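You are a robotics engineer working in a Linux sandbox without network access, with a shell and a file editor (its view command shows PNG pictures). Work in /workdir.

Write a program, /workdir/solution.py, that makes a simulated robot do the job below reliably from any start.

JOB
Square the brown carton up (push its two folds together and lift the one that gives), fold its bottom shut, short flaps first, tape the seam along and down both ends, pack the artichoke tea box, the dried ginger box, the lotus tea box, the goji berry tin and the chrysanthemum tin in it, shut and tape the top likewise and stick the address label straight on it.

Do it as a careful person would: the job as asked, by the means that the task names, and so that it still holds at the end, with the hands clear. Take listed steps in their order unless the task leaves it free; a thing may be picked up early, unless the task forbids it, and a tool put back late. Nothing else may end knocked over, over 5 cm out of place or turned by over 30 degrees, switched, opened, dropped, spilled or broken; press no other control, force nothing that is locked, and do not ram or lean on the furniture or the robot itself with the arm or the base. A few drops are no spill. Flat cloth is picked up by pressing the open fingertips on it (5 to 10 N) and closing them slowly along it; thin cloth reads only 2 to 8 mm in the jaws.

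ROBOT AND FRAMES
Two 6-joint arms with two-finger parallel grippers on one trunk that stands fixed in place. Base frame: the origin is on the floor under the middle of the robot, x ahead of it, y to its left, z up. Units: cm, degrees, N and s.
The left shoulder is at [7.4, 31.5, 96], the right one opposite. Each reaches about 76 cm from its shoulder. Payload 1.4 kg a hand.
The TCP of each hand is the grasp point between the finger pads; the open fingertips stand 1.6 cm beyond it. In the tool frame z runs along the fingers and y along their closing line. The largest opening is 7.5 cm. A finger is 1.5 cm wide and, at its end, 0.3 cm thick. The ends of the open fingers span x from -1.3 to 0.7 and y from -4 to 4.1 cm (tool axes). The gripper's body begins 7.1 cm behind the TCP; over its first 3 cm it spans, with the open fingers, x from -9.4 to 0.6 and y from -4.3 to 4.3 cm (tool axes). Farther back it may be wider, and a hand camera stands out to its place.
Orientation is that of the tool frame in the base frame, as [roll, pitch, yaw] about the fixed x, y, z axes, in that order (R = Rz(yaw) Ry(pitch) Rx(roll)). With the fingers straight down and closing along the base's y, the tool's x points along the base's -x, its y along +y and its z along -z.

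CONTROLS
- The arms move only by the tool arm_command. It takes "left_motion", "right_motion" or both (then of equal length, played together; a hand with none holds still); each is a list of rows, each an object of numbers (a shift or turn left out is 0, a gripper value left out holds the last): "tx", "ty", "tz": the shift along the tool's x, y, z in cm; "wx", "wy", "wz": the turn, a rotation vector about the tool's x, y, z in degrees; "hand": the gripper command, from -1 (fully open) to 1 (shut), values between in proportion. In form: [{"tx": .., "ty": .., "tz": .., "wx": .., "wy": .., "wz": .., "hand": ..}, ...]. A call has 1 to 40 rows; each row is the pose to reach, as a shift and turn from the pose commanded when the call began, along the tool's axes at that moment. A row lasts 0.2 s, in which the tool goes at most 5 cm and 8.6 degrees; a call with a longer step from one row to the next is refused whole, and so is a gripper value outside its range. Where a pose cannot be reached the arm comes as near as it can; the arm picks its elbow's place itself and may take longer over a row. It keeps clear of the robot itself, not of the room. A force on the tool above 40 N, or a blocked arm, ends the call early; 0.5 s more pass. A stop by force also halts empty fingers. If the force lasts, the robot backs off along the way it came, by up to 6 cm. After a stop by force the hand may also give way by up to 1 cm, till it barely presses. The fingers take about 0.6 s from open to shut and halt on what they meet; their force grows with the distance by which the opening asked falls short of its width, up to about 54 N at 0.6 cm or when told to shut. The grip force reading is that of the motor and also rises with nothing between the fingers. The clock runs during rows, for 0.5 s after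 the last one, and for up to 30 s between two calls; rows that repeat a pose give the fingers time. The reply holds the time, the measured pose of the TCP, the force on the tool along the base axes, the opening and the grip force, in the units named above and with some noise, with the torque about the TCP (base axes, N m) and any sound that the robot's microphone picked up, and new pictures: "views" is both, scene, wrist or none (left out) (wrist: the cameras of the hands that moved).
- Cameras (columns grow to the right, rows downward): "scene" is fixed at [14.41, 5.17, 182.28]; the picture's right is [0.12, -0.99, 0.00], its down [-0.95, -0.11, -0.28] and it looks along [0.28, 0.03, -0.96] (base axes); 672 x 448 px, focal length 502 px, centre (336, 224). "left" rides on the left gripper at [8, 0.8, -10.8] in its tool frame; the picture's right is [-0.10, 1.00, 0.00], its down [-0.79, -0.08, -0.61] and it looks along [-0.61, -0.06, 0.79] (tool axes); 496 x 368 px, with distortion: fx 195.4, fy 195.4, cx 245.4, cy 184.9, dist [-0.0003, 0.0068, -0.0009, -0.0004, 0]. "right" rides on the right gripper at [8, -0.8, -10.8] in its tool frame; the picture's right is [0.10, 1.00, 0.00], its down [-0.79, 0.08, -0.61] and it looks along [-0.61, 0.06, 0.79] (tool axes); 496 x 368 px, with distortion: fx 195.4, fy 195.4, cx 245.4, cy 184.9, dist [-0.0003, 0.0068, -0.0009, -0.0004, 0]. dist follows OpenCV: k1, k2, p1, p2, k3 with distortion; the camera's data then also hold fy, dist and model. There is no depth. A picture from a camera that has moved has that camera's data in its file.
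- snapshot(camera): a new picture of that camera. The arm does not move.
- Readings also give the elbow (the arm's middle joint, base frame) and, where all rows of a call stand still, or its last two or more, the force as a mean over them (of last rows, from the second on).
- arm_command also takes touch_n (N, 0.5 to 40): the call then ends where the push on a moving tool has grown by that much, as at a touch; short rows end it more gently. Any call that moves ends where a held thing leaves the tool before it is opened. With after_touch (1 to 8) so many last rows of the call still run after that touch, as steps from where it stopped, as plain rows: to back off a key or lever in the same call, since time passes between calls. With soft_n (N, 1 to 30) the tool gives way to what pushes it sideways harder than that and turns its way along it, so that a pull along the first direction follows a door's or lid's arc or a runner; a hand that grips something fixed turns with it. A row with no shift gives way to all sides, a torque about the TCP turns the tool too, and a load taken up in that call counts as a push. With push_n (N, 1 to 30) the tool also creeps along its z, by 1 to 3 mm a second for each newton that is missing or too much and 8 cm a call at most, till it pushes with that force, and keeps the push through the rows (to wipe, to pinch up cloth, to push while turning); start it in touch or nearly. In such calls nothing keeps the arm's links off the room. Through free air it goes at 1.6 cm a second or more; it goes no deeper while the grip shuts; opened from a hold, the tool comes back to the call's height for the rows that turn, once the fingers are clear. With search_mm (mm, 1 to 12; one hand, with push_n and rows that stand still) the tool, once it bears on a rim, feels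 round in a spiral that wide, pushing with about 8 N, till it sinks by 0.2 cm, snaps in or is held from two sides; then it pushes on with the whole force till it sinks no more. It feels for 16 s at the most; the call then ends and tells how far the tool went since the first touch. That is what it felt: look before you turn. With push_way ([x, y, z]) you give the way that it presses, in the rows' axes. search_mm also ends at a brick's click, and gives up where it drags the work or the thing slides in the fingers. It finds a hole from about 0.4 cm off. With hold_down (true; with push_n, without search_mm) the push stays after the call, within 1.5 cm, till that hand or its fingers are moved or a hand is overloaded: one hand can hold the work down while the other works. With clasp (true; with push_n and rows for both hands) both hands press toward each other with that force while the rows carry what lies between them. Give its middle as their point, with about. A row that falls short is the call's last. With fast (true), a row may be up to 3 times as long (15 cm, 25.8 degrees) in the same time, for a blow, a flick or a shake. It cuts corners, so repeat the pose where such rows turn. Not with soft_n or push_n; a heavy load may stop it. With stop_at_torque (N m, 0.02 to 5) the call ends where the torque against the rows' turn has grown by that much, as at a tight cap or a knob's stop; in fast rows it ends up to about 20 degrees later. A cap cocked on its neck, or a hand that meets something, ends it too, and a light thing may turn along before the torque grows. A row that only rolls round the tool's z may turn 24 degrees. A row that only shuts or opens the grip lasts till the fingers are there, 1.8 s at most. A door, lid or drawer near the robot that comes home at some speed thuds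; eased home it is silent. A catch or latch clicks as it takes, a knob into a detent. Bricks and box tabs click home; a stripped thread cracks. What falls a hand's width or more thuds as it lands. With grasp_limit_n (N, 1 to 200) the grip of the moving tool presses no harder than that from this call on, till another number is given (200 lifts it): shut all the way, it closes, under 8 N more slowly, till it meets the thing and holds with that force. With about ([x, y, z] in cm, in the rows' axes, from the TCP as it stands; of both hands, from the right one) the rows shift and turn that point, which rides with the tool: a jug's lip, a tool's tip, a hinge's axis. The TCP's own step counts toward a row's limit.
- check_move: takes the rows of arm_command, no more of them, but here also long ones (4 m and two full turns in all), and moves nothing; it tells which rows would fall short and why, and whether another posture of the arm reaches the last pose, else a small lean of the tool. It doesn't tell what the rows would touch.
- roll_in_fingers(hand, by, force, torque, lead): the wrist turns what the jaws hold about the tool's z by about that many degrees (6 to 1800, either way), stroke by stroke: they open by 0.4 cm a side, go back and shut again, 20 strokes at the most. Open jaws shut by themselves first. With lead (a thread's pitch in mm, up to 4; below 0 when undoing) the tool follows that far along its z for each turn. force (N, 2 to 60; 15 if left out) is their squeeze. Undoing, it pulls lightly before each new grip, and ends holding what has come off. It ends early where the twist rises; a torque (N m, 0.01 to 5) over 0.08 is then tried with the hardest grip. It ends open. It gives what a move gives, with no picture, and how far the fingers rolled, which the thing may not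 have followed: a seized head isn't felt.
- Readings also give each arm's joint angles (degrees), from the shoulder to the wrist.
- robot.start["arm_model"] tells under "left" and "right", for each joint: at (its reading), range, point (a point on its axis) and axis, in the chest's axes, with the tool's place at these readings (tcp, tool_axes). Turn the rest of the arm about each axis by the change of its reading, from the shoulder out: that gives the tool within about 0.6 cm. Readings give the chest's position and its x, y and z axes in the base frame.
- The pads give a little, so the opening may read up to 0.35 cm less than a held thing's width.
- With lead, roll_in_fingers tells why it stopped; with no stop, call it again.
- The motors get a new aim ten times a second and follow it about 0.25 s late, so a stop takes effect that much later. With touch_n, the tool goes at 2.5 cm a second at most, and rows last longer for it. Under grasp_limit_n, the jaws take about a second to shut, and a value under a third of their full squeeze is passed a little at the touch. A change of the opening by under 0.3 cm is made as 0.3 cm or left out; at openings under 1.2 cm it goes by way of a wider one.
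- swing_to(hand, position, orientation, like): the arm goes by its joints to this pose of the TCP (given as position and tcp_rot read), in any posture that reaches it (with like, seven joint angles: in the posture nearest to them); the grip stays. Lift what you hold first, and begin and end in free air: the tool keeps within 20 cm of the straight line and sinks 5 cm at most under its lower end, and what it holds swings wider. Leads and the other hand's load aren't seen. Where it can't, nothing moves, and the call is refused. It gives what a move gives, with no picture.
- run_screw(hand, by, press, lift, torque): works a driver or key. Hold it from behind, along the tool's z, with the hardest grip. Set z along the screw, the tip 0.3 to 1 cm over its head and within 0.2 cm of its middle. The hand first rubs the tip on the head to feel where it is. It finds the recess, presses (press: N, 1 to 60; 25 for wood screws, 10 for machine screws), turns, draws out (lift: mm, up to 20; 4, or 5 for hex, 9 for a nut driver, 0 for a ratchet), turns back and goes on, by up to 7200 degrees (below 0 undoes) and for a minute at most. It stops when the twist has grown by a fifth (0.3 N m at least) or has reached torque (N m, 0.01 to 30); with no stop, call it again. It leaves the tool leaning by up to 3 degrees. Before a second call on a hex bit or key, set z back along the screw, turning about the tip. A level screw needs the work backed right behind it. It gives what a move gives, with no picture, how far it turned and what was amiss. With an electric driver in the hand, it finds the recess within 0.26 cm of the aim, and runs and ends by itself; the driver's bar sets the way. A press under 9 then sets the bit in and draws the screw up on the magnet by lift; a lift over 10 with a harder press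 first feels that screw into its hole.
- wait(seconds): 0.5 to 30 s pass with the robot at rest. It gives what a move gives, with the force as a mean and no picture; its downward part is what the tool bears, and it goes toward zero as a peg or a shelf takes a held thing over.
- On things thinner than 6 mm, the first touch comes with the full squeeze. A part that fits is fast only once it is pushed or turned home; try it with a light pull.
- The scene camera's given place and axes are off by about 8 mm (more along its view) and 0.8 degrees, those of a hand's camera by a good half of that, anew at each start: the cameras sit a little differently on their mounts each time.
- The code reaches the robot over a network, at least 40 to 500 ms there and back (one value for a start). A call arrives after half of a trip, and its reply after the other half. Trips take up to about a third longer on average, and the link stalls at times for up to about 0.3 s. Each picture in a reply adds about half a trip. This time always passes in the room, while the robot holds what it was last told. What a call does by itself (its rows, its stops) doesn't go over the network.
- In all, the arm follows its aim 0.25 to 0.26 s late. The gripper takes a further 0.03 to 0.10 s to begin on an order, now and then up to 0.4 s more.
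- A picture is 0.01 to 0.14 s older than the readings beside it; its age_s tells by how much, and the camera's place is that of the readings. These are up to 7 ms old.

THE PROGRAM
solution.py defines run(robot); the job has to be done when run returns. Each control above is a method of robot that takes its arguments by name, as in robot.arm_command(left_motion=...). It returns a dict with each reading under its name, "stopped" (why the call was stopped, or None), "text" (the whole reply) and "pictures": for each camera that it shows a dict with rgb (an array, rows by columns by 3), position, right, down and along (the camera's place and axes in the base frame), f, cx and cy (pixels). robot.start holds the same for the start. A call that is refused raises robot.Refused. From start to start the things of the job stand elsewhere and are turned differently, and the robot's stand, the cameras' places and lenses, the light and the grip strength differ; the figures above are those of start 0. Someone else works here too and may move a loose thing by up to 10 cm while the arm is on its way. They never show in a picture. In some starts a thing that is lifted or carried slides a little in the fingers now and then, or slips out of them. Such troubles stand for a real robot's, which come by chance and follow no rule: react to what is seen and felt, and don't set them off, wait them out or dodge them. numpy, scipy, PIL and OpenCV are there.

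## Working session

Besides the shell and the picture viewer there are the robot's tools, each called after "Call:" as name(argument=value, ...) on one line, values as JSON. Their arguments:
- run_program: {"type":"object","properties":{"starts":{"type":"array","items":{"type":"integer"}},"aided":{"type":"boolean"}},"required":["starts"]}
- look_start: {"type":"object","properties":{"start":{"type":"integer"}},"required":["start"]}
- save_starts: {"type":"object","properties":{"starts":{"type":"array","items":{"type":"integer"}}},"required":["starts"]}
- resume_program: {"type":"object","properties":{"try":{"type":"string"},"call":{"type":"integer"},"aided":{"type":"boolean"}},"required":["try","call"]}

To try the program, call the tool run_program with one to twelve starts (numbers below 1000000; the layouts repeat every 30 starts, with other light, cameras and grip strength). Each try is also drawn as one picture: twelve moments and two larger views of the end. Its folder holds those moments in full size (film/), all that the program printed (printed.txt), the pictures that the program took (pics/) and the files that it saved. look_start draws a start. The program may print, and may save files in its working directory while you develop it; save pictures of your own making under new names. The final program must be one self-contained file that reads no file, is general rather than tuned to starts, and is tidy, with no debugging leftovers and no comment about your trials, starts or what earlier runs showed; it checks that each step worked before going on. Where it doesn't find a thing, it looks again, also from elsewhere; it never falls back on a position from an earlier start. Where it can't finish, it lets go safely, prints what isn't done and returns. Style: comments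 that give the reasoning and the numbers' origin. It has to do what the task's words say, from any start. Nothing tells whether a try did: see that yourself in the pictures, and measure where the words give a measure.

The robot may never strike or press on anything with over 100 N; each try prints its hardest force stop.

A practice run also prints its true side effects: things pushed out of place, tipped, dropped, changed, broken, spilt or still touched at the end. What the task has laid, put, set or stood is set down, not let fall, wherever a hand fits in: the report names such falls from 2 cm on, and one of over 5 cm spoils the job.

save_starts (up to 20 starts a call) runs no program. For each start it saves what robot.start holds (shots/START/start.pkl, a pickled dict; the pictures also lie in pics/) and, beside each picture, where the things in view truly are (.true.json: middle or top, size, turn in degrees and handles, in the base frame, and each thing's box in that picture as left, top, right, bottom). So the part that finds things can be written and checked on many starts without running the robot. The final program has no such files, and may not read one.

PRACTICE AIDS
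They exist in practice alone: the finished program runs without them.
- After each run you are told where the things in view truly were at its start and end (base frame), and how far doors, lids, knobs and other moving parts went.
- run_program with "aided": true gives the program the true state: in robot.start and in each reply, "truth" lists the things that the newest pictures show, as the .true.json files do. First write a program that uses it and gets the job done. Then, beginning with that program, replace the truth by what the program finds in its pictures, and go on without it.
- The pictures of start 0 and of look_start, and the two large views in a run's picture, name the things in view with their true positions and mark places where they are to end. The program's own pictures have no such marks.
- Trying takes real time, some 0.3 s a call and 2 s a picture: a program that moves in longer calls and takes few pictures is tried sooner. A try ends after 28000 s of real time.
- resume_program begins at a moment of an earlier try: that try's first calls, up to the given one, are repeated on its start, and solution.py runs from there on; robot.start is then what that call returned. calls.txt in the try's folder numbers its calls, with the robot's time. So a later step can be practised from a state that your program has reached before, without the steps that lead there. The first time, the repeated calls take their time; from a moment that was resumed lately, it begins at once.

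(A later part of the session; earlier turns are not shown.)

```bash
cd /workdir && cat src/a_geom.py src/b_arm.py src/c_move.py
```

```text
import collections
import copy
import functools
import itertools
import math
import re

import cv2
import numpy as np
from scipy.spatial import ConvexHull
from scipy.spatial.transform import Rotation

SIDES = ('left', 'right')
X, Y, Z = np.eye(3)


def vec(*v):
    return np.array(v, float)


def norm(v):
    return float(np.linalg.norm(v))


def unit(v):
    return np.asarray(v, float) / norm(v)


def sin(deg):
    return math.sin(math.radians(deg))


def cos(deg):
    return math.cos(math.radians(deg))


def wrap(deg, period=360):
    return (deg + period / 2) % period - period / 2


def heading(v):
    return math.degrees(math.atan2(v[1], v[0]))


def turn(v):
    """Rotation matrix of a rotation vector in degrees."""
    return cv2.Rodrigues(np.radians(np.asarray(v, float)))[0]


def turn_of(R):
    return np.degrees(Rotation.from_matrix(R).as_rotvec())


def nearest_rotation(M):
    u, _, vt = np.linalg.svd(M)
    return u @ vt


def frame(z, y):
    """Axes with z as given and y as near to the given one as it can be."""
    z = unit(z)
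    x = unit(np.cross(y, z))
    return np.column_stack([x, np.cross(z, x), z])


def tool(yaw=0, pitch=0, roll=0, spin=0):
    """Fingers down, then spun about themselves, raised to point ahead (pitch),
    leaned to point to the left (roll) and turned about the vertical (yaw)."""
    return turn(yaw * Z) @ turn(roll * X) @ turn(-pitch * Y) @ frame(-Z, Y) @ turn(spin * Z)


class Pose:
    """A place and its axes; 'a @ b' is b, given in a's axes."""

    def __init__(self, p=(0, 0, 0), R=None):
        self.p = np.array(p, float)
        self.R = np.eye(3) if R is None else R
        self.push = None

    def pushing(self, force, at=None):
        """This pose for a hand that is to push with a force (in the pose's outer axes) at a point of the tool."""
        pose = Pose(self.p, self.R)
        pose.push = (np.asarray(force, float), TIP if at is None else at)
        return pose

    def __matmul__(self, other):
        if isinstance(other, Pose):
            pose = Pose(self.p + self.R @ other.p, self.R @ other.R)
            pose.push = other.push and (self.R @ other.push[0], other.push[1])
            return pose
        return self.p + np.asarray(other, float) @ self.R.T

    def __add__(self, shift):
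        return Pose(self.p + shift, self.R)

    def __sub__(self, shift):
        return Pose(self.p - shift, self.R)

    def inv(self):
        return Pose(-self.R.T @ self.p, self.R.T)

    def toward(self, other, share):
        return Pose(self.p + share * (other.p - self.p), self.R @ turn(share * turn_of(self.R.T @ other.R)))

    def gap(self, other):
        return norm(other.p - self.p), norm(turn_of(self.R.T @ other.R))


TIP = vec(0, 0, 1.6)  # the fingertips in the tool frame


def tip_at(point, R):
    return Pose(point - R @ TIP, R)


# ---------------------------------------------------------------- the arms' shape and reach

JOINTS = [0, 1, 3, 4, 5, 6]  # the third of the seven readings belongs to no joint
SQUARE = vec(0, 0, 90, 0, 90, 0)  # the posture with the upper arm upright and the rest pointing ahead
WRIST = vec(-4.45, 0, -16.7)  # where the last two axes cross, in the tool frame (arm model)


def beads(a, b, radius, count):
    """Balls (x, y, z, radius) in a row."""
    return np.c_[np.linspace(a, b, count), np.full(count, radius)]


def hand_balls(opening):
    """The gripper in its tool frame: two wedge-shaped fingers, the body and the camera on its stalk."""
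    balls = [beads((8, 0, -10.8), (9, 0, -12.2), 2, 2), beads((1, 0, -13), (6, 0, -13), 1, 3)]
    for s in (1, -1):
        y = s * opening / 2
        balls += [beads((-0.3, y, 1.1), (-0.3, y + s, -6), 0.8, 5), beads((-1.6, y, -0.8), (-7.6, y + s, -6), 0.8, 5),
                  beads((-8.2, 3.4 * s, -7.8), (-0.7, 3.3 * s, -8.3), 1.6, 4), [(-7.9, 3.4 * s, -7.6, 2.2)]]
    return np.vstack(balls)


class Chain:
    """Kinematics of one arm, from the robot's own arm model. Joint angles come in rows."""

    def __init__(self, start, side):
        model, chest = start['arm_model'][side], np.array(start['chest position'])
        self.zero = np.array(model['at'])[JOINTS]
        self.low, self.high = np.array(model['range'])[JOINTS].T
        self.points = np.array(model['point'])[JOINTS] + chest
        self.axes = np.array([unit(model['axis'][j]) for j in JOINTS])
        self.tcp = Pose(np.array(model['tcp']) + chest, nearest_rotation(np.array(model['tool_axes']).T))
        self.points, self.axes, self.tcp, self.zero = *self.links(SQUARE), self.pose(SQUARE), SQUARE
        _, shoulder, elbow, bend, _, _ = self.points
        wrist = self.tcp @ WRIST
        self.upper, self.fore, self.stub = norm(elbow - shoulder), norm(bend - elbow), norm(wrist - bend)
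        self.straight = math.degrees(math.asin((bend - elbow)[2] / self.fore))
        self.low[2] = self.straight + 10  # the elbow keeps some bend, so that it can still give
        # The links as the scene camera shows them, by the joint that each one follows.
        self.balls = {1: beads(shoulder + 9 * Z, elbow, 4.5, 4),
                      2: beads(elbow + [3, 0, 5], bend, 4, 6),
                      3: beads(wrist + 6 * Z, wrist, 3.6, 2),
                      4: beads(wrist + 3 * X, wrist + 6 * X, 3.4, 2)}

    def frames(self, Q):
        """For each joint, how its link has turned and shifted from the square posture."""
        angles = np.radians(np.atleast_2d(Q) - self.zero)[:, :, None, None]
        R, t, frames = np.eye(3), np.zeros(3), []
        for j, (point, axis) in enumerate(zip(self.points, self.axes)):
            K = np.cross(np.eye(3), axis)
            own = np.eye(3) + np.sin(angles[:, j]) * K + (1 - np.cos(angles[:, j])) * (K @ K)
            t, R = t + (R @ (point - own @ point)[..., None])[..., 0], R @ own
            frames.append((R, t))
        return frames

    def links(self, q):
        frames = self.frames(q)
        return (np.array([R[0] @ point + t[0] for (R, t), point in zip(frames, self.points)]),
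                np.array([R[0] @ axis for (R, _), axis in zip(frames, self.axes)]))

    def poses(self, Q):
        return [Pose(t, R) @ self.tcp for R, t in zip(*self.frames(Q)[-1])]

    def pose(self, q):
        return self.poses(q)[0]

    def solve(self, poses):
        """Joint angles for poses, elbow up. A pose too far away gets a straight elbow."""
        R, wrist = np.array([p.R for p in poses]), np.array([p @ WRIST for p in poses]) - self.points[0]
        base = np.arctan2(wrist[:, 1], wrist[:, 0])
        out = np.c_[np.cos(base), np.sin(base), 0 * base]
        along = R[:, :, 2]
        pitch = np.arctan2(-along[:, 2], (along * out).sum(1))
        sway = np.arcsin(np.clip((along * np.cross(Z, out)).sum(1), -1, 1))
        under = -np.sin(pitch)[:, None] * out - np.cos(pitch)[:, None] * Z
        roll = np.arctan2((np.cross(R[:, :, 0], under) * along).sum(1), (R[:, :, 0] * under).sum(1))
        shoulder = self.points[1] - self.points[0]
        r = np.hypot(*wrist.T[:2]) - shoulder[0] - self.stub * np.cos(pitch)
        z = wrist[:, 2] - shoulder[2] + self.stub * np.sin(pitch)
        bend = np.arccos(np.clip((r * r + z * z - self.upper ** 2 - self.fore ** 2) / (2 * self.upper * self.fore), -1, 1))
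        lean = np.arctan2(r, z) - np.arctan2(self.fore * np.sin(bend), self.upper + self.fore * np.cos(bend))
        elbow = bend + math.radians(self.straight)
        sense = np.sign(self.axes[0, 2])  # the two arms count these three joints as mirror images
        return np.degrees(np.c_[sense * base, lean, elbow, pitch - lean - elbow + np.pi / 2, np.pi / 2 - sense * sway, -sense * roll])

    def margin(self, Q):
        """Degrees left to the nearest joint limit."""
        return np.minimum(Q - self.low, self.high - Q).min(-1)

    def body(self, Q, hand):
        """The arm's balls and those given in the tool frame, as (postures, balls, 4)."""
        frames = self.frames(Q)
        parts = [*self.balls.items(), (5, np.c_[self.tcp @ hand[:, :3], hand[:, 3]])]
        centres = np.concatenate([b[:, :3] @ frames[j][0].transpose(0, 2, 1) + frames[j][1][:, None] for j, b in parts], 1)
        radii = np.concatenate([b[:, 3] for _, b in parts])
        return np.dstack([centres, np.broadcast_to(radii, centres.shape[:2])])


class Block:
    """A box to keep clear of: its middle's pose and its size."""

    def __init__(self, pose, size):
        self.pose, self.half = pose, np.asarray(size, float) / 2

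    def gap(self, balls):
        d = abs(self.pose.inv() @ balls[..., :3]) - self.half
        return (np.linalg.norm(np.maximum(d, 0), axis=-1) + np.minimum(d.max(-1), 0) - balls[..., 3]).min(-1)


def gap_between(a, b):
    """The least gap between two sets of balls, posture by posture."""
    squares = (a[..., :3] ** 2).sum(-1)[:, :, None] + (b[..., :3] ** 2).sum(-1)[:, None] - 2 * a[..., :3] @ b[..., :3].transpose(0, 2, 1)
    return (np.sqrt(np.maximum(squares, 0)) - a[:, :, None, 3] - b[:, None, :, 3]).min((1, 2))


# ---------------------------------------------------------------- moving the arms

STIFFNESS = vec(80, 80, 80, 10, 10, 10)  # N m per radian, from how far the tool gives under a known force
ROW_S = 0.2
CLEAR, APART = 3, 7  # gaps kept on the way: to things, and between the arms (the robot itself halts at 5)


class Trouble(Exception):
    """A step has not worked."""


def other(side):
    return 'right' if side == 'left' else 'left'


class Arms:
    """Moves the arms to poses in the base frame. The joints are soft, so the pose sent (the
    aim) lies beyond the pose wanted (the goal) by what the push and the load will bend them."""

    def __init__(self, robot, obstacles):
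        self.robot, self.obstacles, self.reply = robot, obstacles, robot.start
        self.chain = {s: Chain(robot.start, s) for s in SIDES}
        self.fault = {s: np.zeros(6) for s in SIDES}  # what the joints' readings are off by; the cameras find it
        self.read = {s: self.reading(s) for s in SIDES}
        self.goal, self.aim = dict(self.read), dict(self.read)
        self.adrift = set()  # arms whose aim the robot has changed on its own
        self.load = dict.fromkeys(SIDES)  # a weight as an upward force, and its point in the tool frame
        self.held = dict.fromkeys(SIDES, np.zeros((0, 4)))  # balls in the tool frame
        self.dice = np.random.default_rng(0)

    def call(self, control, **args):
        self.reply = getattr(self.robot, control)(**args)
        self.read = {s: self.reading(s) for s in SIDES}
        trace(self, control, self.reply)  #D
        return self.reply

    def reading(self, side):
        angles = self.reply[side + '_tcp_rot']
        return Pose(self.reply[side + '_position'], Rotation.from_euler('xyz', angles, degrees=True).as_matrix())

    def pose(self, side):
        """Where the tool truly is."""
        chain, q = self.chain[side], np.array(self.reply[side + '_joint angles'])[JOINTS]
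        read, true = chain.poses([q, q + self.fault[side]])
        return true @ read.inv() @ self.read[side]

    def tip(self, side):
        return self.pose(side) @ TIP

    def width(self, side):
        return self.reply[side + '_width']

    def hand(self, side):
        return np.vstack([hand_balls(self.width(side)), self.held[side]])

    def balls(self, side, pose):
        return self.chain[side].body(self.chain[side].solve([pose]), self.hand(side))

    def aims(self, side, goals):
        chain, aims = self.chain[side], []
        for goal, q in zip(goals, chain.solve(goals)):
            now, bend = chain.pose(q), -self.fault[side]
            for force, at in filter(None, (goal.push, self.load[side])):
                points, axes = chain.links(q)
                bend = bend + np.degrees(np.cross(axes, (now @ at - points) / 100) @ force / STIFFNESS)
            aims.append(chain.pose(q + bend) @ now.inv() @ goal)
        return aims

    def move(self, **args):
        if not self.try_move(**args):
            raise Trouble('an arm was held up')

    def try_move(self, speed=20, spin=40, opening=None, late=False, rest=0, **args):
        """Straight lines through the poses given as left= and right= (cm/s, for all or for each; degrees/s), then so
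        many rows of rest. The fingers take their opening at once, or late. Tells whether the arms went all the way."""
        goals = {s: args.pop(s) for s in SIDES if s in args}
        goals = {s: [g] if isinstance(g, Pose) else g for s, g in goals.items()}
        ways = {s: self.aims(s, g) for s, g in goals.items()}
        rows = {s: [self.aim[s]] for s in ways}
        for k, pace in enumerate(np.broadcast_to(speed, max(map(len, ways.values())))):
            legs = {s: (rows[s][-1], way[min(k, len(way) - 1)]) for s, way in ways.items()}
            far, round_ = np.max([a.gap(b) for a, b in legs.values()], axis=0)
            count = max(1, math.ceil(max(far / pace, round_ / spin) / ROW_S - 1e-6))
            for s, (a, b) in legs.items():
                rows[s] += [a.toward(b, (i + 1) / count) for i in range(count)]
        rows = {s: r[1:] + r[-1:] * rest for s, r in rows.items()}
        count = len(next(iter(rows.values())))
        for first in range(0, count, 40):
            part = {s: r[first:first + 40] for s, r in rows.items()}
            reply = self.call('arm_command', **{s + '_motion': [self.row(s, pose, None if late and k < count - 3 else opening)
                                                                for k, pose in enumerate(part[s], first)] for s in part}, **args)
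            self.goal.update({s: goals[s][-1] for s in part})
            self.aim.update({s: part[s][-1] for s in part})
            if reply['stopped'] or 'out of reach' in reply['text']:
                for s in SIDES if reply['stopped'] else part:
                    self.lose_aim(s, part.get(s), reply)
                return False
        return True

    def lose_aim(self, side, rows, reply):
        """After a stop the robot keeps both tools where they are; after a row out of reach, it aims about at that row."""
        short = re.search(r'out of reach[^\n]*?row (\d+)', reply['text'])
        self.goal[side] = self.pose(side)
        if short and not reply['stopped']:
            self.aim[side] = rows[min(max(int(short[1]) - 2, 0), len(rows) - 1)]
        else:
            self.aim[side], = self.aims(side, [self.goal[side]])
        self.adrift.add(side)

    def row(self, side, pose, opening):
        step = self.aim[side].inv() @ pose
        row = dict(zip(('tx', 'ty', 'tz', 'wx', 'wy', 'wz'), map(float, np.r_[step.p, turn_of(step.R)].round(4))))
        if opening and side in opening:
            row['hand'] = float(np.clip(1 - 2 * opening[side] / 7.5, -1, 1))
        return row

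    def grip(self, side, opening, **args):
        """Under a force limit the fingers creep, so this waits till they are there or stand still."""
        for _ in range(5):
            before = self.width(side)
            self.try_move(**{side: self.goal[side]}, opening={side: opening}, rest=2, **args)
            if min(abs(self.width(side) - before) - 0.1, abs(self.width(side) - opening) - 0.5) < 0:
                break
        return self.width(side)

    def wait(self, seconds):
        self.call('wait', seconds=seconds)

    def regain_aim(self, side):
        """Rows count from the robot's aim; swing_to sets that outright. Only in free air."""
        aim, = self.aims(side, [self.goal[side]])
        self.adrift.discard(side)
        try:
            self.call('swing_to', hand=side, position=aim.p.tolist(),
                      orientation=Rotation.from_matrix(aim.R).as_euler('xyz', degrees=True).tolist(),
                      like=self.reply[side + '_joint angles'])
            self.aim[side] = aim
        except self.robot.Refused:
            self.aim[side], = self.aims(side, [self.pose(side)])

    def travel(self, opening=None, **goals):
        """Through free air to these poses, round whatever is in the way; both arms at once where they can.
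        The fingers move only at the end, lest they shut on something in passing."""
        for _ in range(3):
            for side in sorted(self.adrift & set(goals)):
                self.regain_aim(side)
            blocks = self.obstacles()
            if len(goals) == 2 and self.together(goals, blocks, opening):
                return
            order = sorted(goals, key=lambda s: -gap_between(self.balls(s, goals[s]), self.balls(other(s), self.goal[other(s)]))[0])
            if all(self.follow({s: self.route(s, goals[s], blocks, self.balls(other(s), self.goal[other(s)]))}, opening) for s in order):
                return
            for side in sorted(self.adrift & set(goals)):
                self.try_move(**{side: self.pose(side) + 2 * Z}, speed=8)
        raise Trouble('an arm cannot get where it has to go')

    def together(self, goals, blocks, opening):
        routes = {s: self.route(s, goals[s], blocks, None) for s in SIDES}
        count = max(rows[-1] for _, rows, _ in routes.values())
        left, right = (self.chain[s].body(resample(*routes[s][:2], count), self.hand(s)) for s in SIDES)
        gaps = gap_between(left, right)
        return gaps.min() > min(APART, gaps[0], gaps[-1]) - 0.5 and self.follow(routes, opening)

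    def follow(self, routes, opening):
        count = max(rows[-1] for _, rows, _ in routes.values())
        ways = {s: self.chain[s].poses(resample(Q, rows, count))[1:-1] + [goal] for s, (Q, rows, goal) in routes.items()}
        return self.try_move(**ways, speed=24, spin=42, opening=opening, late=True)

    def route(self, side, goal, blocks, other_arm):
        """The way on which the joints turn evenly if that is free, else the best of many ways
        over two points in between. Gives postures, the rows it takes to get to each, and the goal."""
        chain, start = self.chain[side], self.goal[side]
        ends = chain.solve([start, goal])
        best = np.linspace(*ends, 4)
        cost, = self.shortfall(side, best[None], blocks, other_arm)
        for spread in (6, 10, 14, 5, 3):
            if cost <= 0:
                break
            shifts = self.dice.normal(0, spread / 2, (40, 2, 3)) + [0, 0, 0.7 * spread]
            if spread > 5:
                bases = [start.toward(goal, share) for pair in self.dice.uniform(0, 0.35, (40, 2)) for share in (pair[0], 1 - pair[1])]
            else:
                bases, shifts = chain.poses(best[1:3]) * 40, shifts - [0, 0, 0.5 * spread]
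            vias = chain.solve([base + shift for base, shift in zip(bases, shifts.reshape(-1, 3))])
            vias = np.clip(vias, chain.low + 4, chain.high - 4).reshape(40, 2, 6)
            ways = np.concatenate([np.tile(ends[0], (40, 1, 1)), vias, np.tile(ends[1], (40, 1, 1))], 1)
            costs = self.shortfall(side, ways, blocks, other_arm)
            pick = np.argmin(costs + 1e-4 * np.linalg.norm(np.diff(ways, axis=1), axis=2).sum(1))
            if costs[pick] < cost:
                best, cost = ways[pick], costs[pick]
        if cost > 0: note('route', side, 'short by %.1f' % cost)  #D
        Q = np.vstack([np.linspace(a, b, 12, endpoint=False) for a, b in zip(best, best[1:])] + [ends[1:]])
        poses = chain.poses(Q)
        steps = [a.gap(b) for a, b in zip(poses, poses[1:])]
        return Q, np.cumsum([0] + [max(far / 4.2, round_ / 7.6, 1e-6) for far, round_ in steps]), goal

    def shortfall(self, side, ways, blocks, other_arm):
        """By how much each way comes too near to anything. Near its ends it may be as near as they are."""
        shares = np.linspace(0, 1, 9, endpoint=False)[:, None]
        Q = (ways[:, :-1, None] * (1 - shares) + ways[:, 1:, None] * shares).reshape(len(ways), -1, 6)
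        Q = np.concatenate([Q, ways[:, -1:]], 1)
        balls = self.chain[side].body(Q.reshape(-1, 6), self.hand(side))[:, 4:]
        gaps = [block.gap(balls) - CLEAR for block in blocks]
        if other_arm is not None:
            gaps.append(gap_between(balls, other_arm) - APART)
        gaps = np.reshape(gaps, (-1, *Q.shape[:2]))
        places = balls[:, :, :3].mean(1).reshape(*Q.shape[:2], 3)
        wanted = np.minimum(0, np.minimum(*(gaps[..., k, None] + 0.1 * np.linalg.norm(places - places[:, k, None], axis=2) for k in (0, -1))))
        return np.maximum(wanted - 0.4 - gaps, 0).max((0, 2))

    def ease(self, side, poses, blocks, hand):
        """How comfortable poses are: the gap to things in cm, or less if a joint is near its end (8 degrees count 1 cm)."""
        chain = self.chain[side]
        Q = chain.solve(poses)
        balls = chain.body(Q, hand)[:, 4:]
        return np.min([chain.margin(Q) / 8] + [block.gap(balls) for block in blocks], axis=0)


def resample(Q, rows, count):
    at = np.linspace(0, rows[-1], max(2, math.ceil(count) + 1))
    return np.column_stack([np.interp(at, rows, q) for q in Q.T])
```

```bash
cd /workdir && cat src/e_fit.py
```

```text
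# ---------------------------------------------------------------- finding things, and the arms' own errors

CAMERAS = ('scene', *SIDES)
GOODS_COLOURS = dict(zip(GOODS, ('green', 'orange', 'pink', 'red', 'yellow')))
SHAPES = {
    'table': [Part(prism(TABLE_OUTLINE, -2.9, 0), Pose(), 'wood'), Part(cuboid(16, 18, 6), Pose([51, -14, 3]), None)],  # with the ornament on it
    'instruction board': [Part(cuboid(*BOARD), BOARD_LEAN, 'white')],
    'tape gun': [Part(cylinder(3.8, -0.05, 0.05), Pose([-10.55, 5.85, 2.45]), 'red'), Part(cylinder(5.33, -2.4, 2.4), Pose([-10.55, 5.85, 0]), 'orange'),
                 Part(cuboid(12.9, 2, 2.85), Pose([-23, 3.1, 0]), 'red'), Part(cylinder(1.15, -0.05, 0.05), Pose(2.6 * Z), 'dark'),
                 Part(cuboid(6.8, 4.4, 4.8), Pose([-2.1, 0.9, 0]), None)],
    'label feeder': [Part(cuboid(*FEEDER), Pose(), 'dark')],
    'address label': [Part(cuboid(*LABEL), Pose(), 'white')],
    **{name: [Part(cuboid(*BOX) if size is BOX else cylinder(TIN[0] / 2, -2, 2), Pose(), GOODS_COLOURS[name])] for name, size in GOODS.items()}}
# The pointed end of a finger, from its inner face, and the rest of the hand, which hides what lies behind it.
FINGER = [(1.55, 0.6, -0.55, 0.26), (-0.7, 0.6, -2.25, 0.67), (-3.2, 0.6, -4, 1.64)]  # sections: z, x of the front and the rear, thickness
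FINGERS = [(sign, Solid(np.array([corner for z, front, rear, thick in piece for corner in ((front, 0, z), (rear, 0, z), (front, sign * thick, z))])))
           for sign in (1, -1) for piece in zip(FINGER, FINGER[1:])]
PALM, FINGER_ROOT = Part(cuboid(10.2, 11.5, 10.8), Pose([-4.3, 0, -11.7]), None), cuboid(10, 3, 3.4)


TINS = [name for name, size in GOODS.items() if size is TIN]
# Each thing's height over the table, and the turns to try in a search.
LOOSE = {'tape gun': (GUN_HALF, np.arange(-180, 180, 8)), 'address label': (LABEL_TOP - TABLE, np.arange(-84, 85, 12)),
         **{name: (BOARD_TOP - TABLE + 2, np.zeros(1) if name in TINS else np.arange(-90, 90, 15)) for name in GOODS}}
SLIDE = vec(0.5, 0.1, 0.5, 1, 3, 1)  # how a thing may sit in the fingers: their pads fix three of its six freedoms


def moved(pose, by):
    """A pose shifted (cm) and turned about its own origin (degrees)."""
    return Pose(pose.p + by[:3], turn(by[3:6]) @ pose.R)


def on_table(shift, yaw, lift=0):
    """A doubt of a thing that stands on something."""
    return vec(shift, shift, lift, 0, 0, yaw)


def carton_doubt(shift, yaw, shear=0.5, flaps=0):
    return np.r_[on_table(shift, yaw), shear, np.broadcast_to(flaps, 4)]


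class Eyes:
    """Fits the outlines of known shapes to the pictures. One Kalman filter estimates all at once: the things'
    places, how each camera sits on its mount, and what the joints' readings are off by. A hand's camera
    sees its own fingers, so it ties the true fingertips to the things."""

    def __init__(self, robot, arms, world):
        self.robot, self.arms, self.world = robot, arms, world
        self.casts = {}
        self.mount = {s: arms.read[s].inv() @ View(s, robot.start['pictures'][s]).read for s in SIDES}
        self.skew = {name: np.zeros(6) for name in CAMERAS}
        self.slots, self.cov = {}, np.zeros((0, 0))
        self.views, self.seen, self.postures, self.left_out = [], {}, {}, set()
        self.doubt('scene', (0.8, 0.8, 1.6, 0.8, 0.8, 0.8))
        for side in SIDES:
            self.doubt(side, (0.4, 0.4, 0.9, 0.5, 0.5, 0.5))
            self.doubt(side + ' arm', (1.5, 1.5, 1.8, 2.2, 2, 1.8))
        # The fingers start wide open, which tells how far away the camera sits.
        self.fit([View(s, robot.start['pictures'][s]) for s in SIDES], (14, 6, 4))

    # ------------------------------------------------------------ what is estimated

    def doubt(self, name, sigma, anew=False):
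        """Add to the uncertainty of something, or start it anew."""
        if name not in self.slots:
            self.slots[name] = len(self.cov) + np.arange(len(sigma))
            self.cov = np.pad(self.cov, (0, len(sigma)))
        slot = self.slots[name]
        if anew:
            self.settle(slot)
        self.cov[slot, slot] += np.square(sigma)

    def settle(self, slot):
        self.cov[slot], self.cov[:, slot] = 0, 0

    def nudge(self, name, by):
        if name in CAMERAS:
            self.skew[name] = self.skew[name] + by
        elif name.endswith(' arm'):
            self.arms.fault[name[:-4]] = self.arms.fault[name[:-4]] + by
        elif name == 'carton':  # as any thing, and then its shear and its upper flaps
            carton = self.world.carton
            carton.place = moved(carton.place, by)
            floor, carton.shear = carton.floor, carton.shear + by[6]
            carton.place = floor @ Pose(-WIDE / 2 * cos(carton.shear) * Y)
            for wall, angle in zip(OUT, by[7:]):
                carton.flaps['upper', wall] += angle * (carton.flaps['upper', wall] != 90)  # a shut one stays shut
        elif name in self.world.holder:
            self.world.places[name] = moved(Pose(), by) @ self.world.places[name]
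        elif name in self.world.places:
            self.world.places[name] = moved(self.world.places[name], by)

    def parts(self, name):
        world = self.world
        if name == 'carton':
            plates = world.carton.as_seen() if world.carton else {}
            return [Part(cuboid(*2 * plate.half), plate.pose, 'card', name) for key, plate in plates.items() if key not in self.left_out]
        if name in SIDES:
            place, half = self.arms.pose(name), self.arms.width(name) / 2
            shapes = [Part(solid, Pose(sign * half * Y), 'finger') for sign, solid in FINGERS] + [PALM]
            shapes += [Part(FINGER_ROOT, Pose([-4.3, sign * (half + 1.5), -4.8]), None) for sign in (1, -1)]
        else:
            place, shapes = self.place(name), SHAPES[name]
        return [Part(part.solid, place @ part.pose, part.material, name) for part in shapes]

    def camera(self, view):
        nominal = view.read if view.name == 'scene' else self.arms.pose(view.name) @ self.mount[view.name]
        return nominal @ moved(Pose(), self.skew[view.name])

    def everything(self, view):
        """Only a hand's own camera is near enough to make out its fingers."""
        return [part for name in ['carton', *self.world.places] + [view.name] * (view.name in SIDES) for part in self.parts(name)]

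    # ------------------------------------------------------------ fitting

    def take(self, *cameras):
        arms, self.views = self.arms, []
        for name in cameras:
            reply = self.robot.snapshot(camera=name)
            trace(self.arms, 'snapshot', reply); dump(pic=name, n=DEV['n'], tag='', expect=expected(self.world))  #D
            view = View(name, reply['pictures'][name])
            if name in SIDES:  # the arm may have crept since its last reading
                arms.read[name] = view.read @ self.mount[name].inv()
            if name not in self.casts:
                self.casts[name] = view.colour_cast()
            view.cast = self.casts[name]
            self.hide_arms(view)
            self.views.append(view)
        return self.views

    def hide_arms(self, view):
        arms, camera = self.arms, self.camera(view)
        balls = np.vstack([arms.chain[s].body(arms.chain[s].solve([arms.pose(s)]), hand_balls(arms.width(s)))[0] for s in SIDES if s != view.name])
        view.hide(camera, balls, [part for s in SIDES for part in self.parts(s)])

    def rates(self, view):
        """How fast each part moves past the camera with each number of the filter, as a twist about the base's origin."""
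        def frames(name):
            owners = {name, name[:-4], *(held for held, side in self.world.holder.items() if name == side + ' arm')}
            return [self.camera(view)] + [part.pose for owner in present if owner in owners for part in self.parts(owner)], owners

        parts = self.everything(view)
        present, rates = list(dict.fromkeys(part.owner for part in parts)), np.zeros((len(parts), 6, len(self.cov)))
        for name, slot in self.slots.items():
            before, owners = frames(name)
            for k in np.flatnonzero(self.cov[slot, slot]):
                step = 0.01 * np.eye(len(slot))[k]
                self.nudge(name, step)
                after, _ = frames(name)
                self.nudge(name, -step)
                spins = np.array([b.R @ a.R.T for a, b in zip(before, after)])[:, [2, 0, 1], [1, 2, 0]]
                twists = np.c_[[b.p - a.p for a, b in zip(before, after)] - np.cross(spins, [a.p for a in before]), spins] / 0.01
                rates[[part.owner in owners for part in parts], :, slot[k]] = twists[1:]
                rates[:, :, slot[k]] -= twists[0]
        return rates

    def measure(self, view, rates, reach):
        """For each point of the outlines: how it moves with the filter's numbers, the edges near it, and how much it counts."""
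        self.hide_arms(view)
        parts = self.everything(view)
        outline = Outline(view, self.camera(view), parts)
        lever = np.c_[outline.outward, np.cross(outline.points, outline.outward)] * outline.scale[:, None]
        noise = np.hypot(0.7, 0.1 * outline.scale)  # pixels: the picture's, and a millimetre of the shapes'
        worth = 1 / (2 + np.bincount(outline.part)[outline.part] / 12)  # the points of one part err alike
        owners = np.array([part.owner for part in parts])[outline.part]
        return (np.einsum('ni,nij->nj', lever, rates[outline.part]), *outline.match(view, reach), noise, worth, owners, outline.inner)

    def fit(self, views, reaches=(26, 9, 4)):
        """Each point takes the edge that suits best, first loosely and then ever more strictly."""
        rates, total = [self.rates(view) for view in views], np.zeros(len(self.cov))
        for reach in reaches:
            slopes, offsets, strengths, noise, worth, owners, inner = map(
                np.concatenate, zip(*[self.measure(view, rate, reach) for view, rate in zip(views, rates)]))
            spread = np.minimum(((slopes @ self.cov) * slopes).sum(1), (reach / 2.2) ** 2)
            step = np.zeros(len(total))
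            for loose in (1, 1, 0.6, 0.35, 0.2, 0.1, 0.05, 0, 0):
                variance = noise ** 2 + loose * spread
                chances = strengths * np.exp(-(offsets - (slopes @ step)[:, None]) ** 2 / (3 * variance[:, None]))
                shares = chances / (0.12 + chances.sum(1, keepdims=True)) * (worth / variance)[:, None]
                gain = np.linalg.solve(np.eye(len(total)) + self.cov @ (slopes.T * shares.sum(1) @ slopes), self.cov)
                step = gain @ (slopes.T @ ((shares * offsets).sum(1) + shares.sum(1) * (slopes @ total))) - total
            total += step
            for name, slot in self.slots.items():
                self.nudge(name, step[slot])
        self.cov = (gain + gain.T) / 2
        found, counts = np.minimum(chances.max(1) / 0.35, 1), np.where(inner, 0.3, 1)
        self.seen = {name: (found @ (counts * (owners == name)), counts[owners == name].sum()) for name in set(owners)}

    def fit_all(self, views, reach=26):
        """The scene camera goes first: it errs least, and brings the hands' cameras within reach of the right edges."""
        self.fit([view for view in views if view.name == 'scene'] or views, (reach, 5))
        self.fit(views, (max(reach, 14), 8, 4))

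    def quality(self, name):
        """The share of a thing's outline that the last fit found, marked down where little of it is in view."""
        found, points = self.seen.get(name, (0, 0))
        return found / (points + 4)

    def evidence(self):
        """An outline in the right place is found to about 0.72 of its length, and one in a wrong place to about 0.38."""
        return sum(found - 0.55 * points for found, points in self.seen.values())

    def search(self, views, name, shifts, changes):
        """Move a thing to where its material lies within its outline and not beyond. Tries each change at each shift."""
        anchor, best = self.parts(name)[0].pose.p, (-np.inf, None)
        for change in changes:
            self.nudge(name, change)
            parts = self.parts(name)
            ways = shifts + (anchor - parts[0].pose.p) * (name != 'carton' and name not in self.world.holder)
            scores = np.zeros(len(ways))
            for view in views:
                camera = self.camera(view)
                outline = Outline(view, camera, parts, everywhere=True)
                outer = np.flatnonzero(~outline.inner)
                stride = len(outer) // 50 + 1
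                outer = outer[::stride]
                for material in set(outline.material[outer]):
                    pick = outer[outline.material[outer] == material]
                    within, beyond = (view.project(camera, ways[:, None] + outline.points[pick] + gap * outline.outward[pick]) for gap in (-0.8, 0.8))
                    clear = view.inside(within) & view.inside(beyond) & view.free(within) & view.free(beyond)
                    scores += stride * ((sample(view.map(material), within) ** 2 - sample(view.map(material), beyond) ** 2 - 0.2) * clear).sum(1)
            self.nudge(name, -change)
            if scores.max() > best[0]:
                best = scores.max(), change + np.pad(ways[scores.argmax()], (0, len(change) - 3))
        self.nudge(name, best[1])

    def sweep(self, views, name, angles, within=200):
        """Search the table for a thing, wherever its material shows and no other thing accounts for that."""
        part = self.parts(name)[0]
        others = [other for other in self.everything(views[0]) if other.owner not in (name, 'label feeder', 'carton') and other.material != 'wood']
        points = self.world.places['table'] @ (grid(32, 54) + [30, -52, part.pose.p[2] - TABLE])
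        shows = np.zeros(len(points), bool)
        for view in views:
            camera = self.camera(view)
            pixels = view.project(camera, points)
            like = sample(view.map(part.material), pixels.reshape(65, -1, 2))
            shows |= ((cv2.dilate(like, np.ones((3, 3))).ravel() > 0.7) & view.inside(pixels) & view.free(pixels)
                      & np.isinf(entries(others, camera.p, points).min(1)))
        for block in self.world.room(without=(name, 'label feeder')):
            shows &= block.gap(np.c_[points, np.full(len(points), 2)][:, None]) > (0 if part.material == 'orange' else -4)
        shifts, size = points[shows] - part.pose.p, len(self.slots[name])
        self.search(views, name, np.vstack([0 * X, shifts[np.linalg.norm(shifts, axis=1) < within]]), turns(angles, size))
        self.search(views, name, grid(1.5, 1.5, 0.5), turns((-6, -3, 0, 3, 6), size))

    def save(self):
        return copy.deepcopy((self.world.carton, self.world.places, self.skew, self.arms.fault, self.slots, self.cov, self.seen))

    def restore(self, state):
        self.world.carton, self.world.places, self.skew, self.arms.fault, self.slots, self.cov, self.seen = copy.deepcopy(state)

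    # ------------------------------------------------------------ looking

    def survey(self):
        """Find everything: the big things from above, which sets the hands' cameras right, and then the small
        ones in all pictures, since the arms hide some from above. Gives the names of those not found."""
        world, views = self.world, self.take(*CAMERAS)
        world.carton, world.places = None, {'table': spot(28, 50, 0)}
        self.doubt('table', on_table(2, 1.5), anew=True)
        self.search(views[:1], 'table', grid(16, 16), turns((0,)))
        middle = world.places['table'] @ Pose([25, -52, 0])
        world.places['instruction board'] = middle @ Pose(13 * X)
        self.doubt('instruction board', on_table(1.5, 4), anew=True)
        self.search(views[:1], 'instruction board', grid(12, 12), turns(range(-16, 17, 4)))
        world.carton = Carton(middle @ Pose(-9 * X))
        self.doubt('carton', carton_doubt(1.5, 5), anew=True)
        self.sweep(views[:1], 'carton', range(-48, 49, 6))
        self.fit(views[:1])
        self.fit(views[1:])
        for name, (height, _) in LOOSE.items():
            world.places[name] = middle + height * Z
            self.find(views, name)
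        self.fit(views, (12, 6, 4))
        return [name for name in ('table', 'carton', *LOOSE) if not self.sure(name)]

    def find(self, views, name, within=200):
        place = self.world.places[name]
        self.doubt(name, on_table(1.2, 8 * (name not in TINS)), anew=True)
        self.sweep(views, name, LOOSE[name][1] - (wrap(yaw_of(self.world.places[name]), 180) if name == 'address label' else 0), within)
        if name in GOODS and within < 200 and place.gap(self.world.places[name])[0] > 3:  # it may be off the cutting board now
            self.doubt(name, on_table(0, 0, 0.4))
        if name == 'address label' and abs(self.world.places[name].p[2] - LABEL_TOP) < 1:
            self.world.places['label feeder'] = self.world.places[name] @ FEEDER_PLACE
            self.doubt('label feeder', on_table(1.2, 5), anew=True)

    def sure(self, name):
        """Well matched, and by edges that fix its turn (the gun's round roll alone does not)."""
        yaw = self.slots[name][5]
        return self.quality(name) > (0.5 if name == 'carton' else 0.42) and self.cov[yaw, yaw] < (5 if name in GOODS else 2) ** 2

    def place(self, name):
        place, holder = self.world.places[name], self.world.holder.get(name)
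        return self.arms.pose(holder) @ place if holder else place

    def look(self, name, views, enough, searches, guesses=()):
        """Fit everything from where it is believed to be, first to the nearest edges and then to farther ones too, and
        again after each guess. Unless the thing then matches well enough, also after each search. Keep the best."""
        for side in SIDES:  # the joints' errors change with the posture, by up to 0.6 degrees
            posture = np.array(self.arms.reply[side + '_joint angles'])
            self.doubt(side + ' arm', np.full(6, min(0.6, 0.1 + norm(posture - self.postures.get(side, posture)) / 150)))
            self.postures[side] = posture
        before, results = self.save(), []
        for change, reach in [(None, 6), (None, 26)] + [(change, 14) for change in (*guesses, *searches)]:
            if change in searches and self.quality(name) > enough:
                break
            self.restore(before)
            if change:
                change(views)
            self.fit_all(views, reach)
            handicap = 0.035 * self.seen.get(name, (0, 0))[1] * bool(change)  # things mostly stay where they are
            results.append((self.evidence() - handicap, len(results), self.save()))
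            self.restore(max(results)[2])
        DEV['second'] = '%d/%d' % (max(results)[1], len(results))  #D

    def accept(self, name, before):
        """A fit that failed would mislead the next one."""
        if not self.sure(name):
            DEV['second'] += ' NO q%.2f %s ' % (self.quality(name), off_truth(self.world.carton) if name == 'carton' else '')  #D
            self.restore(before)
            self.seen = {}
        return self.sure(name)

    def look_at(self, name, *cameras, within=15):
        """Someone may have moved it by 10 cm."""
        self.doubt(name, on_table(0.7, 5 * (name not in TINS)))
        before = self.save()
        self.look(name, self.take(*cameras), 0.86, [lambda views: self.find(views, name, within)])
        return self.accept(name, before)

    def look_at_held(self, name, *cameras):
        slides = np.array([(x, 0, z, 0, angle, 0) for x in range(-3, 4) for z in (-1, 0, 1) for angle in range(-24, 25, 8)], float)
        self.doubt(name, SLIDE, anew=True)
        before = self.save()
        self.look(name, self.take(*cameras), 0.6, [lambda views: self.search(views, name, np.zeros((1, 3)), slides)])
        return self.accept(name, before)

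    def look_at_carton(self, others=(), scan=(), within=11):
        """others: the other states that it may be in. scan: the flaps that may stand at any angle."""
        def suppose(state, views, search=False):
            self.world.carton = state.copy()
            self.doubt('carton', carton_doubt(1, 4, 0.5 if state.shut else 3, 4), anew=True)
            if search:
                self.search(views, 'carton', grid(within, within), turns(range(-48, 49, 6), 11))
                self.search(views, 'carton', grid(1.5, 1.5, 0.5), turns((-4, -2, 0, 2, 4), 11))

        carton, guesses, before, views = self.world.carton.copy(), [], self.save(), self.take(*CAMERAS)
        if scan:
            sprung = carton.copy()
            sprung.set_flaps(SPRUNG, *[wall for wall in ('near', 'far') if wall in scan and carton.flaps['upper', wall] > 72])
            guesses = [functools.partial(self.scan_flaps, scan)] + [functools.partial(suppose, sprung)] * (sprung.flaps != carton.flaps)
        suppose(carton, views)
        self.look('carton', views, 0.62, [functools.partial(suppose, state, search=True) for state in (carton, *others)], guesses)
        best = self.world.carton.copy()
        if self.quality('carton') < 0.62 or best.place.gap(carton.place)[0] > 3:  # it has parallel edges some 2 cm apart, and the fit may have caught the wrong ones
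            suppose(best, views)
            self.look('carton', views, 0.68, [functools.partial(suppose, best.copy(place=best.place @ Pose(2.2 * out))) for out in OUT.values()])
        self.settle(self.slots['carton'][7:])  # the hands will move the flaps
        return self.accept('carton', before)

    def scan_flaps(self, walls, views):
        """Fit the carton without these flaps, and then try each at every angle."""
        def score(wall, angle):
            flaps['upper', wall], total = angle, 0
            for view in views:
                outline = Outline(view, self.camera(view), self.parts('carton'))
                offsets, strengths = outline.match(view, 6)
                total += (np.minimum((strengths * np.exp(-(offsets / 3.5) ** 2)).max(1) / 0.35, 1) - 0.5) @ np.where(outline.inner, 0.3, 1)
            return total

        self.world.carton.set_flaps(0, *walls)
        self.left_out = {('upper', wall) for wall in walls}
        self.fit_all(views, 14)
        flaps = self.world.carton.flaps
        for wall in walls:
            self.left_out.discard(('upper', wall))
            flaps['upper', wall] = max(range(-14, 91, 8), key=functools.partial(score, wall))
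        self.settle(self.slots['carton'][7:])
        self.doubt('carton', carton_doubt(0.3, 1, 0, 4))

    def shows(self, material, points, normal):
        """How much points on a surface look like a material in the last pictures; NaN where none shows them well."""
        like = np.full(len(points), np.nan)
        for view in self.views:
            camera = self.camera(view)
            pixels, rays = view.project(camera, points), camera.p - points
            shown = (view.inside(pixels) & view.free(pixels) & (rays @ normal > 0.25 * np.linalg.norm(rays, axis=1))
                     & (entries(self.everything(view), camera.p, points + 0.3 * normal).min(1) > 1))
            like = np.fmax(like, np.where(shown, sample(view.map(material), pixels[None])[0], np.nan))
        return like


def grid(span_x, span_y, step=1.0):
    return np.array([(x, y, 0) for x in np.arange(-span_x, span_x + 0.01, step) for y in np.arange(-span_y, span_y + 0.01, step)])


def turns(angles, size=6):
    return np.outer(angles, np.eye(size)[5])
```

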